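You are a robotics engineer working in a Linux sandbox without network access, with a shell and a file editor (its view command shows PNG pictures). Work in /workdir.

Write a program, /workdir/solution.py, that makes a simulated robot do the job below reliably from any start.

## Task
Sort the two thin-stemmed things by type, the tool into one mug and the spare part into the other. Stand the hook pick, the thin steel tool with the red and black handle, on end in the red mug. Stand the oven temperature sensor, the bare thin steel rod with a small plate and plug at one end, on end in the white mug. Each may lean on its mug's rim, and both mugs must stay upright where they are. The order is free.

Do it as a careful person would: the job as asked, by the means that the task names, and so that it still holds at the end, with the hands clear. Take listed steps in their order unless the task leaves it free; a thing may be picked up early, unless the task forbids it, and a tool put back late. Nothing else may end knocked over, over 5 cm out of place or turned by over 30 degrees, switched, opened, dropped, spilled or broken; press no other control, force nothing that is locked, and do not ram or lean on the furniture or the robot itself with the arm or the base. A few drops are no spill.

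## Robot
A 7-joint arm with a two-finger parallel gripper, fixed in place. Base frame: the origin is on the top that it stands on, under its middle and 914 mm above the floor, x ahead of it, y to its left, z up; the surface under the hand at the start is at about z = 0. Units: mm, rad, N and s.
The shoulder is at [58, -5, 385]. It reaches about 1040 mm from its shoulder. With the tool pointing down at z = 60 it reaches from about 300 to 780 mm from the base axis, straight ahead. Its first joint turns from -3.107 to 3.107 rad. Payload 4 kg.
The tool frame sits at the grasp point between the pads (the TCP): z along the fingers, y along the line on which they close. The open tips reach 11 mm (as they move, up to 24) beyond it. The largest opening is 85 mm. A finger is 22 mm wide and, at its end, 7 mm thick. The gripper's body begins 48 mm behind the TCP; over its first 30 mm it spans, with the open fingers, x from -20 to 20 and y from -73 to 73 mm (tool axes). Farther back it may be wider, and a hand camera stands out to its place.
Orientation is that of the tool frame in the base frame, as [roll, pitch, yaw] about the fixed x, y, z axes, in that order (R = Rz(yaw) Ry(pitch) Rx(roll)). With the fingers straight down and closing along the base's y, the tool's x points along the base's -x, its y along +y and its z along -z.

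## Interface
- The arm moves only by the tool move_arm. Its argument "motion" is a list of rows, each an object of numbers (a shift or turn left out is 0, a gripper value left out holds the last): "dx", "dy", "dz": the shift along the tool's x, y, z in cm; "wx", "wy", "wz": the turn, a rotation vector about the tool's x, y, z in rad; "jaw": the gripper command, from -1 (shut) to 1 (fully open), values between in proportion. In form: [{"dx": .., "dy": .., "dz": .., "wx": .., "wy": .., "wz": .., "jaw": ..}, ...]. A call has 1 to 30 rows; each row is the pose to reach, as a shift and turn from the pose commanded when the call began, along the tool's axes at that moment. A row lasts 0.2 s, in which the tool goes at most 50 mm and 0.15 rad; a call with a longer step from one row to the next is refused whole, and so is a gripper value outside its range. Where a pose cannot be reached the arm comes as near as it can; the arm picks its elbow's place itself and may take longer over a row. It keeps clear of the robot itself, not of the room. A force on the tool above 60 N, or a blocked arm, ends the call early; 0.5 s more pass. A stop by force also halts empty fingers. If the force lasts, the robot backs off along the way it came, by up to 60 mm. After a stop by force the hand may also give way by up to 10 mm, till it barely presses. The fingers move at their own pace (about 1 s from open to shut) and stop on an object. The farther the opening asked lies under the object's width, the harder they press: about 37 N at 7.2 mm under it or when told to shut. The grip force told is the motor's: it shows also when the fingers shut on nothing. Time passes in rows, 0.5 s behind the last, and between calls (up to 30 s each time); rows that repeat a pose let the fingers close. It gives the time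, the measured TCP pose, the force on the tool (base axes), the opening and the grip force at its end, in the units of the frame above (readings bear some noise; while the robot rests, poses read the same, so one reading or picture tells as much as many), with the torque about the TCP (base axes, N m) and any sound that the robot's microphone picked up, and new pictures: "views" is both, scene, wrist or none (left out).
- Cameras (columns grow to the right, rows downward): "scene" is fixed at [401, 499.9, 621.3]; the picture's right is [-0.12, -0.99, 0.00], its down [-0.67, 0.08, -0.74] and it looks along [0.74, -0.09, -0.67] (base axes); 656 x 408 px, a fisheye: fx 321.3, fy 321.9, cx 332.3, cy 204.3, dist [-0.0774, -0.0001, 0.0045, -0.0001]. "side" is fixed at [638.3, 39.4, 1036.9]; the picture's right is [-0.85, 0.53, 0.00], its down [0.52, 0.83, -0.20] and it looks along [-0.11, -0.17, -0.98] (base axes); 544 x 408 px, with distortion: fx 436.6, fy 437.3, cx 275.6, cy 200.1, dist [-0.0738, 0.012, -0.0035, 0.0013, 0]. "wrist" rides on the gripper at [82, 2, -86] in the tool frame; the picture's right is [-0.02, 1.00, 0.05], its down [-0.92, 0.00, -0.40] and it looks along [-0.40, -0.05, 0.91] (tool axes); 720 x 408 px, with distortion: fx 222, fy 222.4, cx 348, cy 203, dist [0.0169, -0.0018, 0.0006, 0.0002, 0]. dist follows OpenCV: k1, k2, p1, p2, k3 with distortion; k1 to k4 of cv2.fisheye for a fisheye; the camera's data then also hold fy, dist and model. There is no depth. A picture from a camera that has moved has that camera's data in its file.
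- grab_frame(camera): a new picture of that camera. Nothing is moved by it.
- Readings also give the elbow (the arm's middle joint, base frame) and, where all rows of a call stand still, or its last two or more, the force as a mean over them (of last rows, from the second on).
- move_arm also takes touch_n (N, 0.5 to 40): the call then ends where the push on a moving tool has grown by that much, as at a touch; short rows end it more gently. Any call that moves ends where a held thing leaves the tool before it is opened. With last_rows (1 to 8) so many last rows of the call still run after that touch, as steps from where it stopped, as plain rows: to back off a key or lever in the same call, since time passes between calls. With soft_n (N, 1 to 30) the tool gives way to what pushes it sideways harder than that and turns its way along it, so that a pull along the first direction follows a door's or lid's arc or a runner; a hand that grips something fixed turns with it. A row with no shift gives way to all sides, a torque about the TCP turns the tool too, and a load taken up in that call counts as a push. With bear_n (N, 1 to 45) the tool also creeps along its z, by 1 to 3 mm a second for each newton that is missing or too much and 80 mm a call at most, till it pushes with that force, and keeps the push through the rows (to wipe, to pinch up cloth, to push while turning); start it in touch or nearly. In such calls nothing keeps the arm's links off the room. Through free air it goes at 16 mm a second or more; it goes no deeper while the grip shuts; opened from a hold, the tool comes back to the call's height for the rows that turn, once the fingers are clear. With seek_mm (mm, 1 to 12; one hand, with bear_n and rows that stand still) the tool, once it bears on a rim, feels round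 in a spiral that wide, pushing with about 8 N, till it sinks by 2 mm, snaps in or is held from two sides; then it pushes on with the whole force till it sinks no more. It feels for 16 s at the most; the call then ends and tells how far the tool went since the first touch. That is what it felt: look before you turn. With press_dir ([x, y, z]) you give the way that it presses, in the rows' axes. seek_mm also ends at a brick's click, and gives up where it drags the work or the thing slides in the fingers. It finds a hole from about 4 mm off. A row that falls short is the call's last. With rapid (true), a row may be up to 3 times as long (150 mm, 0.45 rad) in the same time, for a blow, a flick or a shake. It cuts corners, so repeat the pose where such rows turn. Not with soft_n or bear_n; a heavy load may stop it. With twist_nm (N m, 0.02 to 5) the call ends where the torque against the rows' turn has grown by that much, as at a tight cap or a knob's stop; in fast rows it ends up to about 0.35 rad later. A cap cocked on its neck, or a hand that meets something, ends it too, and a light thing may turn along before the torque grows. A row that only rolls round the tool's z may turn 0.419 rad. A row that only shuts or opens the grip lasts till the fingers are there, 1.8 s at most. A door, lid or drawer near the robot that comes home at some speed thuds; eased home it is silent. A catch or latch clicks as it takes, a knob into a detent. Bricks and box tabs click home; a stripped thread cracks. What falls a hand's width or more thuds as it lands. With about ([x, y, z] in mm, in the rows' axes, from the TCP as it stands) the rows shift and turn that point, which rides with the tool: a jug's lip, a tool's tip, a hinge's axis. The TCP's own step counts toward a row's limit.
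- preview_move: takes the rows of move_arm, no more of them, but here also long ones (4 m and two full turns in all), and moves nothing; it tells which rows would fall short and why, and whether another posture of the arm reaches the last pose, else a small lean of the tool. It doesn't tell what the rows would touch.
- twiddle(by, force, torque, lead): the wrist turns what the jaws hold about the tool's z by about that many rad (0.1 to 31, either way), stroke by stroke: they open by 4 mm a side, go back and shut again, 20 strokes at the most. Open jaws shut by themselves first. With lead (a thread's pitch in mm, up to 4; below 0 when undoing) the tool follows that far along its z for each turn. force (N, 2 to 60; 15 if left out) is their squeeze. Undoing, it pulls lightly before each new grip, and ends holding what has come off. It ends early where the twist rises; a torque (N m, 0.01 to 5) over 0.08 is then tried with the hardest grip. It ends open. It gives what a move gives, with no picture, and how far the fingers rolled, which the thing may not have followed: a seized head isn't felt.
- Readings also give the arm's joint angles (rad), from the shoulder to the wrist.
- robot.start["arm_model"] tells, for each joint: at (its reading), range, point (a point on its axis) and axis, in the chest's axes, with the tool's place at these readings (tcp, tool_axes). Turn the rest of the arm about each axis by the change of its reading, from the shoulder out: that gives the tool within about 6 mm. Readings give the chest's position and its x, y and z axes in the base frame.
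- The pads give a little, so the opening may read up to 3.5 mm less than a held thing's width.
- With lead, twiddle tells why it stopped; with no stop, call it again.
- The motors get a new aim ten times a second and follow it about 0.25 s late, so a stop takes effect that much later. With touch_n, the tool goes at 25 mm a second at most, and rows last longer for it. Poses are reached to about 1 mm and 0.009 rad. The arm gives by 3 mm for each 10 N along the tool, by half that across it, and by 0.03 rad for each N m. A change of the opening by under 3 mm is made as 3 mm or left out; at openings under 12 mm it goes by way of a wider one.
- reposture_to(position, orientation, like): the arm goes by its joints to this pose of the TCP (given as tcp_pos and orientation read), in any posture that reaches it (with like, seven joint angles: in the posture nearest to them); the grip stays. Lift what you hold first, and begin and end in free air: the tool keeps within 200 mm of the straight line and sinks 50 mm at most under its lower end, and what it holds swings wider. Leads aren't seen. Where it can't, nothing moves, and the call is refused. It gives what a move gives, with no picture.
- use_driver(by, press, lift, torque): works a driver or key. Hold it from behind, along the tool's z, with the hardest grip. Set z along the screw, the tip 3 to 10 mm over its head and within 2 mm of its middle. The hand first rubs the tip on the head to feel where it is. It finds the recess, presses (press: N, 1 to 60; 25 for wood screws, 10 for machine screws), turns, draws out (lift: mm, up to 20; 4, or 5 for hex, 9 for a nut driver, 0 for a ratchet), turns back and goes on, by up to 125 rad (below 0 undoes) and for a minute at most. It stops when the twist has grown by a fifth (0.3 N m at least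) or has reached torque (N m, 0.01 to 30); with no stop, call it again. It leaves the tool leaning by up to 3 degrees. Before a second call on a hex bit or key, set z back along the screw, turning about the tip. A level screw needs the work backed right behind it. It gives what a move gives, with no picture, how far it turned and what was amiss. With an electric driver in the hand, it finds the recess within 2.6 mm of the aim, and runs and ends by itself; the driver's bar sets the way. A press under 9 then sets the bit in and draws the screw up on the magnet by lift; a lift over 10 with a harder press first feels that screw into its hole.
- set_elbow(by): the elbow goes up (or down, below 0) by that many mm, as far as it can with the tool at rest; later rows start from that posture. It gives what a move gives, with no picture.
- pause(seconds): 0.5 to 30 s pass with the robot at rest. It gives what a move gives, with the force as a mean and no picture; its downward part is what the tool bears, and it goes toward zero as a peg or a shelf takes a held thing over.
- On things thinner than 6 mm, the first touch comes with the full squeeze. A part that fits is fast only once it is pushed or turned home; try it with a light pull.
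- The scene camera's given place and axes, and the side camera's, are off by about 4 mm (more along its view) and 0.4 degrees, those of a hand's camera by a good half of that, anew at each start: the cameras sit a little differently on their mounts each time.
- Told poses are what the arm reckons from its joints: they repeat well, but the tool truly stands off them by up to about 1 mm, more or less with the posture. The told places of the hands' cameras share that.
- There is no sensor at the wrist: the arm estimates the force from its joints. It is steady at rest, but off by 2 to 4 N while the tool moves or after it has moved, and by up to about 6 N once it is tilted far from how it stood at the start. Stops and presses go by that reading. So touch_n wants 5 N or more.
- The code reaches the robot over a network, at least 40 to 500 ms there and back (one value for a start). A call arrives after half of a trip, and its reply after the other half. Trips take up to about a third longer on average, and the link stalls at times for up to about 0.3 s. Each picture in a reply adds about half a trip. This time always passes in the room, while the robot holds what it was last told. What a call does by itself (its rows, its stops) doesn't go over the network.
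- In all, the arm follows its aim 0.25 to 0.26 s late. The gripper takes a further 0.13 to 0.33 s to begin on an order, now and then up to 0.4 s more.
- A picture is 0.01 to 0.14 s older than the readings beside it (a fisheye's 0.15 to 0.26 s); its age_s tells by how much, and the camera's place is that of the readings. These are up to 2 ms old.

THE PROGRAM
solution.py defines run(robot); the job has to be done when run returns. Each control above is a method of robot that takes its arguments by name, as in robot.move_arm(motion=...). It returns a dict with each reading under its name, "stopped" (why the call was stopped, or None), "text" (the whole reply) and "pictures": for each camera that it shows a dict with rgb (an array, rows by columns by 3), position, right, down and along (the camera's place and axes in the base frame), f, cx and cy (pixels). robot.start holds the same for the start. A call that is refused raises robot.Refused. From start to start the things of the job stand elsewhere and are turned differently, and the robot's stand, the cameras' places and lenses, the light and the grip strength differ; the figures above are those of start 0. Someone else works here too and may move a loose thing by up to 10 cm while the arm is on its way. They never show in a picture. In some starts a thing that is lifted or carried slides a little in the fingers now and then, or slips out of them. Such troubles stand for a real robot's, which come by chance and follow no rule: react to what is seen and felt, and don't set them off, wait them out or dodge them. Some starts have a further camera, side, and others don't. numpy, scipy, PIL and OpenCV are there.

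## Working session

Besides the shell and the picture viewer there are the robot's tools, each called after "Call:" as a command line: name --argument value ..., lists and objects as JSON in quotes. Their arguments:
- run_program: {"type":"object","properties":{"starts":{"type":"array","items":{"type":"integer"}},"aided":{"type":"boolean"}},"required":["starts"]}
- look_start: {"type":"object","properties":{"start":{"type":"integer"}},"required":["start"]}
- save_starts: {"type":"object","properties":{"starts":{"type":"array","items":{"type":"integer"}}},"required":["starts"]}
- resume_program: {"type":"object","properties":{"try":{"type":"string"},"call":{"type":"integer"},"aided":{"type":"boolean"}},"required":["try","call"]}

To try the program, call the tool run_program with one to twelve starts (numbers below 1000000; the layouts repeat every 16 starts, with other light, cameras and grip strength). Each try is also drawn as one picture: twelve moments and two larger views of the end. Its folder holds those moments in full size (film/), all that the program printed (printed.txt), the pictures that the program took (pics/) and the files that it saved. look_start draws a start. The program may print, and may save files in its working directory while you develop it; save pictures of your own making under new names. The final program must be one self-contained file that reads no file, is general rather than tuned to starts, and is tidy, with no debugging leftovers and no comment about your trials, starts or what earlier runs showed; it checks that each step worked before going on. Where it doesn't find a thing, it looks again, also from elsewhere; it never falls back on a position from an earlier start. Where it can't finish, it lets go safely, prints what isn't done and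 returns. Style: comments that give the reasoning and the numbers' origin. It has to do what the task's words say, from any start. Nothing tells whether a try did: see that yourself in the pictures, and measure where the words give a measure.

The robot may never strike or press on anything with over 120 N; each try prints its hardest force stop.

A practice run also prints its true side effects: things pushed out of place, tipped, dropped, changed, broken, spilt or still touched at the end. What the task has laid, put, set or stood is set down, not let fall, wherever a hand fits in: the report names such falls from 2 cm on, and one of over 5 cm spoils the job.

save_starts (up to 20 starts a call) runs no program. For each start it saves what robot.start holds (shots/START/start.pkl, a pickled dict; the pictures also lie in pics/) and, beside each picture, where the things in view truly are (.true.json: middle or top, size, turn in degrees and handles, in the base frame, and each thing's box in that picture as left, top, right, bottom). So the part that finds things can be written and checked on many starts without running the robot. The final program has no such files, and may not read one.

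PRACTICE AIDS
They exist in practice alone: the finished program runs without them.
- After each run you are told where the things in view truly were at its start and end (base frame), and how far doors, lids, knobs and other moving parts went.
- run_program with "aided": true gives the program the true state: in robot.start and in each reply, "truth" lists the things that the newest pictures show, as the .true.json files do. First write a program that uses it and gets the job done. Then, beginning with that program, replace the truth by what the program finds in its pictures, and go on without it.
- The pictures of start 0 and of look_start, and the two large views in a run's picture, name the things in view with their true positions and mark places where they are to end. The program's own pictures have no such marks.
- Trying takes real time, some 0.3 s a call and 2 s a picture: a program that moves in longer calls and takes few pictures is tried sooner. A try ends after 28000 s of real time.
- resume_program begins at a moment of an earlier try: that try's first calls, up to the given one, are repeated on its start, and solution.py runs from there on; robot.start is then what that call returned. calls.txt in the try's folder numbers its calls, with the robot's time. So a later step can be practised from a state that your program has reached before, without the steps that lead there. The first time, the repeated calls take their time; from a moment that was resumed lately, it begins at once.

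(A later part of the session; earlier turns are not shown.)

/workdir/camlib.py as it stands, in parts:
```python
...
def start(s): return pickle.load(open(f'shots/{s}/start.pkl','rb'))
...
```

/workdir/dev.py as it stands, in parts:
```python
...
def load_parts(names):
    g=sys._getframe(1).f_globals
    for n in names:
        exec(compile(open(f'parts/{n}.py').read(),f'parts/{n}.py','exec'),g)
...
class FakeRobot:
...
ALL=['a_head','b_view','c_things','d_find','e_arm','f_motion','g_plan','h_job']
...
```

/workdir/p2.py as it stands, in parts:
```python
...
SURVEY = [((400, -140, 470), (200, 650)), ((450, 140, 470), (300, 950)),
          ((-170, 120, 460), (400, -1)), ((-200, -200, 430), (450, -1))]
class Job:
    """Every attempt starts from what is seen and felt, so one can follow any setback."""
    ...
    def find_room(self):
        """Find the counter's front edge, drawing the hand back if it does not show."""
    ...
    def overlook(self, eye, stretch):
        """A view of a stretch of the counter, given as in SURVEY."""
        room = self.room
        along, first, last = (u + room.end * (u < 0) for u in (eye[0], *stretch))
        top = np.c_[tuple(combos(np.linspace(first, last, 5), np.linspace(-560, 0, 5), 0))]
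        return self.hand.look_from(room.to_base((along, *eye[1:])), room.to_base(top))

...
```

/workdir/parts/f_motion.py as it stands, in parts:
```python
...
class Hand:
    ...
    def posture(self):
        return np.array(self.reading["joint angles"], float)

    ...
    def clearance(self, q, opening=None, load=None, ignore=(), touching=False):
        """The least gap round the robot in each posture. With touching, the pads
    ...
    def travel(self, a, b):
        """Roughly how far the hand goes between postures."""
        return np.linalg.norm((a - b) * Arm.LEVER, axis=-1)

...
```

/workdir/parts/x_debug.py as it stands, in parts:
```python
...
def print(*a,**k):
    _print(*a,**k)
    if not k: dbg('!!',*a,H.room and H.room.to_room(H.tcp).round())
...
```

Call:
run_program --starts '[320010,44,5004,5026,5029]'

```text
start 320010: the program ran to its end; ended at 358 s after 151 calls; force stops 0; side effects: none; picture: runs/038_start320010/film.png
truly, at the start (base frame, mm): hook pick middle [675.0, -128.0, 9.0], turned -66.0 degrees; mug middle [474.0, 96.0, 46.0], turned -177.0 degrees; oven temperature sensor middle [833.0, -194.0, 5.0], turned 101.0 degrees; mug middle [453.0, -46.0, 46.0], turned 55.0 degrees; driver chuck middle [588.0, 92.0, 197.0], turned to -0.0 degrees (shut 0.0, open 360.0); corkscrew button middle [239.0, -364.0, 220.0], slid to -0.0 (shut 0.0, open 2.0); frother button middle [364.0, -404.0, 208.0], slid to -0.0 (shut 0.0, open 2.0); driver trigger middle [636.0, 136.0, 154.0], slid to -0.0 (shut 0.0, open 7.0); direction switch middle [648.0, 152.0, 173.0], slid to -4.0 (shut -4.0, open 4.0); milk frother middle [344.0, -398.0, 168.0], turned -155.0 degrees; electric corkscrew middle [249.0, -378.0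, 163.0], turned -144.0 degrees; impact driver middle [650.0, 149.0, 140.0], turned -138.0 degrees; mixer head middle [54.0, -316.0, 238.0], turned to -0.0 degrees (shut 0.0, open 45.0)
truly, at the end (base frame, mm): hook pick middle [496.0, 59.0, 105.0], turned -86.0 degrees; mug middle [474.0, 96.0, 46.0], turned -177.0 degrees; oven temperature sensor middle [436.0, -88.0, 88.0], turned 76.0 degrees; mug middle [453.0, -46.0, 46.0], turned 55.0 degrees; driver chuck middle [588.0, 92.0, 197.0], turned to -0.0 degrees (shut 0.0, open 360.0); direction switch middle [648.0, 152.0, 173.0], slid to -4.0 (shut -4.0, open 4.0); driver trigger middle [636.0, 136.0, 154.0], slid to -0.0 (shut 0.0, open 7.0); impact driver middle [650.0, 149.0, 140.0], turned -138.0 degrees; battery pack middle [654.0, 152.0, 19.0], turned -138.0 degrees; battery pack release button middle [695.0, 189.0, 26.0], turned to -0.0 degrees (shut 0.0, open 14.0)
truly, parts that move: driver chuck turns from 0 (shut) to 360 (open) degrees: -0 at the start, -0 to -0 on the way, -0 at the end; corkscrew button slides from 0 (shut) to 2 (open) mm: -0 at the start, -0 to -0 on the way, -0 at the end; frother button slides from 0 (shut) to 2 (open) mm: -0 at the start, -0 to -0 on the way, -0 at the end; driver trigger slides from 0 (shut) to 7 (open) mm: -0 at the start, -0 to -0 on the way, -0 at the end; direction switch slides from -4 (shut) to 4 (open) mm: -4 at the start, -4 to -4 on the way, -4 at the end; mixer head turns from 0 (shut) to 45 (open) degrees: -0 at the start, -0 to -0 on the way, -0 at the end; grocery wall cupboard door turns from 0 (shut) to 105 (open) degrees: 0 at the start, 0 to 0 on the way, 0 at the end; mixer whisk turns from 0 (shut) to 360 (open) degrees: -0 at the start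, -0 to -0 on the way, -0 at the end
Looking again: the oven temperature sensor is not where it was.
Looking again: the oven temperature sensor slipped out of the fingers.

start 44: the program ran to its end; ended at 314 s after 128 calls; force stops 0; side effects: none; picture: runs/038_start44/film.png
truly, at the start (base frame, mm): hook pick middle [701.0, -162.0, 9.0], turned -51.0 degrees; mug middle [494.0, 21.0, 47.0], turned 49.0 degrees; oven temperature sensor middle [863.0, -238.0, 5.0], turned 106.0 degrees; mug middle [472.0, -128.0, 47.0], turned -177.0 degrees; driver chuck middle [602.0, 29.0, 197.0], turned to -0.0 degrees (shut 0.0, open 360.0); electric corkscrew middle [257.0, -400.0, 163.0], turned -147.0 degrees; driver trigger middle [646.0, 76.0, 154.0], slid to -0.0 (shut 0.0, open 7.0); milk frother middle [342.0, -433.0, 168.0], turned 172.0 degrees; mixer head middle [65.0, -328.0, 238.0], turned to -0.0 degrees (shut 0.0, open 45.0); impact driver middle [659.0, 91.0, 140.0], turned -133.0 degrees; mixer dust cover middle [64.0, -300.0, 151.0], turned -177.0 degrees; steel mixing bowl middle [63.0, -281.0, 100.0], turned -177.0 degrees
truly, at the end (base frame, mm): hook pick middle [485.0, -29.0, 108.0], turned -87.0 degrees; mug middle [494.0, 21.0, 47.0], turned 49.0 degrees; oven temperature sensor middle [501.0, -153.0, 88.0], turned 119.0 degrees; mug middle [472.0, -128.0, 47.0], turned -177.0 degrees; driver chuck middle [602.0, 29.0, 197.0], turned to -0.0 degrees (shut 0.0, open 360.0); direction switch middle [656.0, 94.0, 173.0], slid to -4.0 (shut -4.0, open 4.0); driver trigger middle [646.0, 76.0, 154.0], slid to -0.0 (shut 0.0, open 7.0); impact driver middle [659.0, 91.0, 140.0], turned -133.0 degrees; battery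 pack middle [662.0, 94.0, 19.0], turned -133.0 degrees; battery pack release button middle [700.0, 135.0, 26.0], turned to -0.0 degrees (shut 0.0, open 14.0)
truly, parts that move: driver chuck turns from 0 (shut) to 360 (open) degrees: -0 at the start, -0 to -0 on the way, -0 at the end; driver trigger slides from 0 (shut) to 7 (open) mm: -0 at the start, -0 to -0 on the way, -0 at the end; mixer head turns from 0 (shut) to 45 (open) degrees: -0 at the start, -0 to -0 on the way, -0 at the end; grocery wall cupboard door turns from 0 (shut) to 105 (open) degrees: 0 at the start, 0 to 0 on the way, 0 at the end; direction switch slides from -4 (shut) to 4 (open) mm: -4 at the start, -4 to -4 on the way, -4 at the end; corkscrew button slides from 0 (shut) to 2 (open) mm: -0 at the start, -0 to -0 on the way, -0 at the end; battery pack release button turns from 0 (shut) to 14 (open) degrees: -0 at the start, -0 to -0 on the way, -0 at the end; plate wall cupboard door turns from 0 (shut) to 105 (open) degrees: 0 at the start, 0 to 0 on the way, 0 at the end

start 5004: the program ran to its end; ended at 390 s after 160 calls; force stops 0; side effects: none; picture: runs/038_start5004/film.png
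truly, at the start (base frame, mm): hook pick middle [701.0, -162.0, 9.0], turned -51.0 degrees; mug middle [494.0, 21.0, 47.0], turned 49.0 degrees; oven temperature sensor middle [863.0, -238.0, 5.0], turned 106.0 degrees; mug middle [472.0, -128.0, 47.0], turned -177.0 degrees; driver chuck middle [602.0, 29.0, 197.0], turned to -0.0 degrees (shut 0.0, open 360.0); corkscrew button middle [247.0, -386.0, 220.0], slid to -0.0 (shut 0.0, open 2.0); electric corkscrew middle [257.0, -400.0, 163.0], turned -147.0 degrees; driver trigger middle [646.0, 76.0, 154.0], slid to -0.0 (shut 0.0, open 7.0); milk frother middle [342.0, -433.0, 168.0], turned 172.0 degrees; direction switch middle [656.0, 94.0, 173.0], slid to -4.0 (shut -4.0, open 4.0); mixer head middle [65.0, -328.0, 238.0], turned to -0.0 degrees (shut 0.0, open 45.0); impact driver middle [659.0, 91.0, 140.0], turned -133.0 degrees; mixer dust cover middle [64.0, -300.0, 151.0], turned -177.0 degrees; mixer whisk middle [63.0, -281.0, 117.0], turned to -0.0 degrees (shut 0.0, open 360.0); steel mixing bowl middle [63.0, -281.0, 100.0], turned -177.0 degrees
truly, at the end (base frame, mm): hook pick middle [488.0, -30.0, 105.0], turned -81.0 degrees; mug middle [494.0, 21.0, 47.0], turned 49.0 degrees; oven temperature sensor middle [503.0, -152.0, 88.0], turned 120.0 degrees; mug middle [472.0, -128.0, 47.0], turned -177.0 degrees; direction switch middle [656.0, 94.0, 173.0], slid to -4.0 (shut -4.0, open 4.0); driver chuck middle [602.0, 29.0, 197.0], turned to -0.0 degrees (shut 0.0, open 360.0); driver trigger middle [646.0, 76.0, 154.0], slid to -0.0 (shut 0.0, open 7.0); impact driver middle [659.0, 91.0, 140.0], turned -133.0 degrees; battery pack release button middle [700.0, 135.0, 26.0], turned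 to -0.0 degrees (shut 0.0, open 14.0); battery pack middle [662.0, 94.0, 19.0], turned -133.0 degrees
truly, parts that move: driver chuck turns from 0 (shut) to 360 (open) degrees: -0 at the start, -0 to -0 on the way, -0 at the end; corkscrew button slides from 0 (shut) to 2 (open) mm: -0 at the start, -0 to -0 on the way, -0 at the end; driver trigger slides from 0 (shut) to 7 (open) mm: -0 at the start, -0 to -0 on the way, -0 at the end; direction switch slides from -4 (shut) to 4 (open) mm: -4 at the start, -4 to -4 on the way, -4 at the end; mixer head turns from 0 (shut) to 45 (open) degrees: -0 at the start, -0 to -0 on the way, -0 at the end; mixer whisk turns from 0 (shut) to 360 (open) degrees: -0 at the start, -0 to -0 on the way, -0 at the end; grocery wall cupboard door turns from 0 (shut) to 105 (open) degrees: 0 at the start, 0 to 0 on the way, 0 at the end; plate wall cupboard door turns from 0 (shut) to 105 (open) degrees: 0 at the start, 0 to 0 on the way, 0 at the end
Looking again: the oven temperature sensor is not where it was.

start 5026: the program ran to its end; ended at 283 s after 123 calls; force stops 0; side effects: none; picture: runs/038_start5026/film.png
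truly, at the start (base frame, mm): hook pick middle [697.0, -147.0, 9.0], turned -58.0 degrees; mug middle [511.0, 90.0, 47.0], turned -14.0 degrees; oven temperature sensor middle [799.0, -269.0, 5.0], turned 104.0 degrees; mug middle [482.0, -141.0, 47.0], turned -51.0 degrees; driver chuck middle [619.0, 60.0, 197.0], turned to -0.0 degrees (shut 0.0, open 360.0); corkscrew button middle [257.0, -386.0, 221.0], slid to -0.0 (shut 0.0, open 2.0); milk frother middle [355.0, -416.0, 168.0], turned 158.0 degrees; electric corkscrew middle [267.0, -399.0, 164.0], turned -145.0 degrees; mixer head middle [74.0, -332.0, 238.0], turned to -0.0 degrees (shut 0.0, open 45.0); outlet reset button middle [401.0, -475.0, 247.0], slid to 0.0 (shut 0.0, open 2.0); mixer dust cover middle [71.0, -304.0, 151.0], turned -175.0 degrees
truly, at the end (base frame, mm): hook pick middle [495.0, 57.0, 107.0], turned -87.0 degrees; mug middle [511.0, 90.0, 47.0], turned -14.0 degrees; oven temperature sensor middle [486.0, -151.0, 89.0], turned 120.0 degrees; mug middle [482.0, -141.0, 47.0], turned -51.0 degrees; driver chuck middle [619.0, 60.0, 197.0], turned to -0.0 degrees (shut 0.0, open 360.0); direction switch middle [681.0, 119.0, 173.0], slid to -4.0 (shut -4.0, open 4.0); driver trigger middle [669.0, 103.0, 154.0], slid to -0.0 (shut 0.0, open 7.0); impact driver middle [683.0, 115.0, 140.0], turned -139.0 degrees; battery pack middle [687.0, 118.0, 19.0], turned -139.0 degrees
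truly, parts that move: driver chuck turns from 0 (shut) to 360 (open) degrees: -0 at the start, -0 to -0 on the way, -0 at the end; corkscrew button slides from 0 (shut) to 2 (open) mm: -0 at the start, -0 to -0 on the way, -0 at the end; mixer head turns from 0 (shut) to 45 (open) degrees: -0 at the start, -0 to -0 on the way, -0 at the end; outlet reset button slides from 0 (shut) to 2 (open) mm: 0 at the start, 0 to 0 on the way, 0 at the end; grocery wall cupboard door turns from 0 (shut) to 105 (open) degrees: 0 at the start, 0 to 0 on the way, 0 at the end; direction switch slides from -4 (shut) to 4 (open) mm: -4 at the start, -4 to -4 on the way, -4 at the end; driver trigger slides from 0 (shut) to 7 (open) mm: -0 at the start, -0 to -0 on the way, -0 at the end; battery pack release button turns from 0 (shut) to 14 (open) degrees: -0 at the start, -0 to -0 on the way, -0 at the end

start 5029: the program ran to its end; ended at 263 s after 102 calls; force stops 0; side effects: none; picture: runs/038_start5029/film.png
truly, at the start (base frame, mm): hook pick middle [679.0, -111.0, 6.0], turned -73.0 degrees; mug middle [507.0, 116.0, 44.0], turned -39.0 degrees; oven temperature sensor middle [834.0, -134.0, 2.0], turned -104.0 degrees; mug middle [496.0, -100.0, 44.0], turned 121.0 degrees; driver chuck middle [554.0, 147.0, 194.0], turned to -0.0 degrees (shut 0.0, open 360.0); impact driver middle [638.0, 157.0, 137.0], turned -173.0 degrees; battery pack middle [642.0, 158.0, 16.0], turned -173.0 degrees; battery pack release button middle [698.0, 164.0, 23.0], turned to -0.0 degrees (shut 0.0, open 14.0); range knob middle [753.0, 21.0, 11.0], turned -113.0 degrees; knob bezel middle [747.0, 133.0, 0.0], turned -124.0 degrees
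truly, at the end (base frame, mm): hook pick middle [455.0, 124.0, 106.0], turned -177.0 degrees; mug middle [505.0, 117.0, 44.0], turned -38.0 degrees; oven temperature sensor middle [489.0, -139.0, 86.0], turned 45.0 degrees; mug middle [496.0, -100.0, 44.0], turned 121.0 degrees; driver chuck middle [554.0, 147.0, 194.0], turned to -0.0 degrees (shut 0.0, open 360.0); direction switch middle [638.0, 161.0, 170.0], slid to -4.0 (shut -4.0, open 4.0); driver trigger middle [618.0, 155.0, 151.0], slid to -0.0 (shut 0.0, open 7.0); impact driver middle [638.0, 157.0, 137.0], turned -173.0 degrees
truly, parts that move: driver chuck turns from 0 (shut) to 360 (open) degrees: -0 at the start, -0 to -0 on the way, -0 at the end; battery pack release button turns from 0 (shut) to 14 (open) degrees: -0 at the start, -0 to -0 on the way, -0 at the end; direction switch slides from -4 (shut) to 4 (open) mm: -4 at the start, -4 to -4 on the way, -4 at the end; driver trigger slides from 0 (shut) to 7 (open) mm: -0 at the start, -0 to -0 on the way, -0 at the end; microwave start key slides from 0 (shut) to 2 (open) mm: -0 at the start, -0 to -0 on the way, -0 at the end; microwave nine key slides from 0 (shut) to 2 (open) mm: -0 at the start, -0 to -0 on the way, -0 at the end; microwave six key slides from 0 (shut) to 2 (open) mm: -0 at the start, -0 to -0 on the way, -0 at the end; microwave zero key slides from 0 (shut) to 2 (open) mm: -0 at the start, -0 to -0 on the way, -0 at the end
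Looking again: the oven temperature sensor is not where it was.
```

Call:
save_starts --starts '[810000,810001,810002,810003,810004,810005,810006,810007,810008,810009,810010,810011,810012,810013,810014,810015,810016,810017,810018,810019]'

```text
shots/810000: start.pkl, pics/000_scene.true.json, pics/000_wrist.true.json, pics/000_side.true.json
shots/810001: start.pkl, pics/000_scene.true.json, pics/000_wrist.true.json, pics/000_side.true.json
shots/810002: start.pkl, pics/000_scene.true.json, pics/000_wrist.true.json, pics/000_side.true.json
shots/810003: start.pkl, pics/000_scene.true.json, pics/000_wrist.true.json, pics/000_side.true.json
shots/810004: start.pkl, pics/000_scene.true.json, pics/000_wrist.true.json, pics/000_side.true.json
shots/810005: start.pkl, pics/000_scene.true.json, pics/000_wrist.true.json, pics/000_side.true.json
shots/810006: start.pkl, pics/000_scene.true.json, pics/000_wrist.true.json, pics/000_side.true.json
shots/810007: start.pkl, pics/000_scene.true.json, pics/000_wrist.true.json, pics/000_side.true.json
shots/810008: start.pkl, pics/000_scene.true.json, pics/000_wrist.true.json, pics/000_side.true.json
shots/810009: start.pkl, pics/000_scene.true.json, pics/000_wrist.true.json, pics/000_side.true.json
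shots/810010: start.pkl, pics/000_scene.true.json, pics/000_wrist.true.json, pics/000_side.true.json
shots/810011: start.pkl, pics/000_scene.true.json, pics/000_wrist.true.json, pics/000_side.true.json
shots/810012: start.pkl, pics/000_scene.true.json, pics/000_wrist.true.json, pics/000_side.true.json
shots/810013: start.pkl, pics/000_scene.true.json, pics/000_wrist.true.json, pics/000_side.true.json
shots/810014: start.pkl, pics/000_scene.true.json, pics/000_wrist.true.json, pics/000_side.true.json
shots/810015: start.pkl, pics/000_scene.true.json, pics/000_wrist.true.json, pics/000_side.true.json
shots/810016: start.pkl, pics/000_scene.true.json, pics/000_wrist.true.json, pics/000_side.true.json
shots/810017: start.pkl, pics/000_scene.true.json, pics/000_wrist.true.json, pics/000_side.true.json
shots/810018: start.pkl, pics/000_scene.true.json, pics/000_wrist.true.json, pics/000_side.true.json
shots/810019: start.pkl, pics/000_scene.true.json, pics/000_wrist.true.json, pics/000_side.true.json
```

Call:
save_starts --starts '[810020,810021,810022,810023,810024,810025,810026,810027,810028,810029,810030,810031,810032,810033,810034,810035,810036,810037,810038,810039]'

```text
shots/810020: start.pkl, pics/000_scene.true.json, pics/000_wrist.true.json, pics/000_side.true.json
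shots/810021: start.pkl, pics/000_scene.true.json, pics/000_wrist.true.json, pics/000_side.true.json
shots/810022: start.pkl, pics/000_scene.true.json, pics/000_wrist.true.json, pics/000_side.true.json
shots/810023: start.pkl, pics/000_scene.true.json, pics/000_wrist.true.json, pics/000_side.true.json
shots/810024: start.pkl, pics/000_scene.true.json, pics/000_wrist.true.json, pics/000_side.true.json
shots/810025: start.pkl, pics/000_scene.true.json, pics/000_wrist.true.json, pics/000_side.true.json
shots/810026: start.pkl, pics/000_scene.true.json, pics/000_wrist.true.json, pics/000_side.true.json
shots/810027: start.pkl, pics/000_scene.true.json, pics/000_wrist.true.json, pics/000_side.true.json
shots/810028: start.pkl, pics/000_scene.true.json, pics/000_wrist.true.json, pics/000_side.true.json
shots/810029: start.pkl, pics/000_scene.true.json, pics/000_wrist.true.json, pics/000_side.true.json
shots/810030: start.pkl, pics/000_scene.true.json, pics/000_wrist.true.json, pics/000_side.true.json
shots/810031: start.pkl, pics/000_scene.true.json, pics/000_wrist.true.json, pics/000_side.true.json
shots/810032: start.pkl, pics/000_scene.true.json, pics/000_wrist.true.json, pics/000_side.true.json
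shots/810033: start.pkl, pics/000_scene.true.json, pics/000_wrist.true.json, pics/000_side.true.json
shots/810034: start.pkl, pics/000_scene.true.json, pics/000_wrist.true.json, pics/000_side.true.json
shots/810035: start.pkl, pics/000_scene.true.json, pics/000_wrist.true.json, pics/000_side.true.json
shots/810036: start.pkl, pics/000_scene.true.json, pics/000_wrist.true.json, pics/000_side.true.json
shots/810037: start.pkl, pics/000_scene.true.json, pics/000_wrist.true.json, pics/000_side.true.json
shots/810038: start.pkl, pics/000_scene.true.json, pics/000_wrist.true.json, pics/000_side.true.json
shots/810039: start.pkl, pics/000_scene.true.json, pics/000_wrist.true.json, pics/000_side.true.json
```

Call:
save_starts --starts '[810040,810041,810042,810043,810044,810045,810046,810047,810048,810049,810050,810051,810052,810053,810054,810055,810056,810057,810058,810059]'

```text
shots/810040: start.pkl, pics/000_scene.true.json, pics/000_wrist.true.json, pics/000_side.true.json
shots/810041: start.pkl, pics/000_scene.true.json, pics/000_wrist.true.json, pics/000_side.true.json
shots/810042: start.pkl, pics/000_scene.true.json, pics/000_wrist.true.json, pics/000_side.true.json
shots/810043: start.pkl, pics/000_scene.true.json, pics/000_wrist.true.json, pics/000_side.true.json
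shots/810044: start.pkl, pics/000_scene.true.json, pics/000_wrist.true.json, pics/000_side.true.json
shots/810045: start.pkl, pics/000_scene.true.json, pics/000_wrist.true.json, pics/000_side.true.json
shots/810046: start.pkl, pics/000_scene.true.json, pics/000_wrist.true.json, pics/000_side.true.json
shots/810047: start.pkl, pics/000_scene.true.json, pics/000_wrist.true.json, pics/000_side.true.json
shots/810048: start.pkl, pics/000_scene.true.json, pics/000_wrist.true.json, pics/000_side.true.json
shots/810049: start.pkl, pics/000_scene.true.json, pics/000_wrist.true.json, pics/000_side.true.json
shots/810050: start.pkl, pics/000_scene.true.json, pics/000_wrist.true.json, pics/000_side.true.json
shots/810051: start.pkl, pics/000_scene.true.json, pics/000_wrist.true.json, pics/000_side.true.json
shots/810052: start.pkl, pics/000_scene.true.json, pics/000_wrist.true.json, pics/000_side.true.json
shots/810053: start.pkl, pics/000_scene.true.json, pics/000_wrist.true.json, pics/000_side.true.json
shots/810054: start.pkl, pics/000_scene.true.json, pics/000_wrist.true.json, pics/000_side.true.json
shots/810055: start.pkl, pics/000_scene.true.json, pics/000_wrist.true.json, pics/000_side.true.json
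shots/810056: start.pkl, pics/000_scene.true.json, pics/000_wrist.true.json, pics/000_side.true.json
shots/810057: start.pkl, pics/000_scene.true.json, pics/000_wrist.true.json, pics/000_side.true.json
shots/810058: start.pkl, pics/000_scene.true.json, pics/000_wrist.true.json, pics/000_side.true.json
shots/810059: start.pkl, pics/000_scene.true.json, pics/000_wrist.true.json, pics/000_side.true.json
```

```bash
cd /workdir && export OMP_NUM_THREADS=1 OPENBLAS_NUM_THREADS=1 && cat > t_r.py <<'E'
from dev import *
load_parts(ALL)
np.set_printoptions(precision=2,suppress=True,linewidth=200)
k=0
for f in sorted(glob.glob('shots/*/start.pkl'),key=lambda p:int(p.split('/')[1])):
    n=int(f.split('/')[1]);k+=1
    try:
        job=Job(FakeRobot(n));job.find_room();h=job.hand
        P=[]
        def tp(a,b):
            P.append(h.travel(a,b));return True
        h._run_joints=tp;h.look=lambda:None
        t=time.time();job.overlook(*SURVEY[0]);c=h.clearance(h.posture[None])[0]
        if sum(P)>1200 or c<0 or h.posture[1]<0 or h.posture[5]<0: print(n,h.posture,round(c),np.round(P),round(time.time()-t,1))
    except Exception as e: print(n,'EXC',repr(e),job.hand.posture,job.hand.tcp)
print(k)
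E
python t_r.py
```

```text
6 EXC AttributeError("'FakeRobot' object has no attribute 'move_arm'") [-0.5   0.67 -0.95  1.48  0.56  1.27  2.62] [542.7  24.5 319.1]
23 [-1.16  0.26  0.07  2.01 -0.03  0.87 -1.89] -6 [ 37. 510.] 1.1
37 [-0.26  0.58 -0.66  1.5   0.37  1.19  2.68] -16 [306.] 0.1
44 [-2.37 -0.71 -1.31  1.92 -0.69  1.46 -1.91] 11 [ 656. 1233.] 2.0
50 [-0.54  0.45 -1.11  1.62  0.41  1.33  2.51] -13 [383.] 0.2
53 [ 0.45  0.43  0.8   1.64 -0.33  1.2  -2.72] 0 [305.] 0.1
101 [ 0.48  0.45  0.87  1.64 -0.36  1.22 -2.68] -4 [275.] 0.1
105 [-0.47  0.59 -1.08  1.6   0.54  1.28  2.44] -8 [358.] 0.2
108 [-0.55  0.44 -1.13  1.57  0.4   1.38  2.53] -10 [441.] 0.2
5001 [-0.47  0.59 -1.09  1.6   0.54  1.28  2.44] -5 [338.] 0.1
5004 [-2.37 -0.71 -1.31  1.92 -0.69  1.47 -1.93] 10 [ 143.  408.  141. 1324.  197.] 6.2
5011 [-0.49  0.62 -0.92  1.41  0.49  1.35  2.7 ] -4 [188.] 0.1
5026 [-2.26 -0.47 -1.45  1.85 -0.48  1.38 -2.21] -5 [ 490. 1032.] 1.0
5029 [-2.44 -0.82 -1.73  1.41 -0.8   1.57 -2.49] 63 [ 731. 1228.  333.] 4.3
70016 [ 0.58  1.01  1.94  2.11 -0.91  1.56 -1.51] -2 [459.] 0.1
70021 [-0.26  0.59 -0.67  1.5   0.38  1.18  2.68] -33 [346.] 0.1
70023 [-1.08  0.43  0.15  1.75 -0.07  0.97 -1.88] -10 [ 19. 446.] 2.2
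320010 [-2.15 -0.55 -1.35  1.82 -0.53  1.47 -2.24] -5 [ 503. 1208.  315.] 2.4
810009 [-0.51  0.55 -0.88  1.53  0.44  1.27  2.71] -12 [281.] 0.1
810010 [-0.26  0.62 -0.75  1.49  0.44  1.21  2.58] -15 [291.] 0.1
810012 [ 0.47  0.49  0.99  1.65 -0.43  1.24 -2.53] -2 [481.] 0.1
810021 [-2.31 -0.74 -1.32  1.96 -0.72  1.44 -1.96] -1 [ 303.   53.  510. 1488.  209.] 8.7
810025 [-0.47  0.59 -1.08  1.6   0.54  1.28  2.44] -4 [364.] 0.2
810033 [-0.47  0.67 -0.93  1.49  0.55  1.26  2.62] -1 [245.] 0.1
185
```

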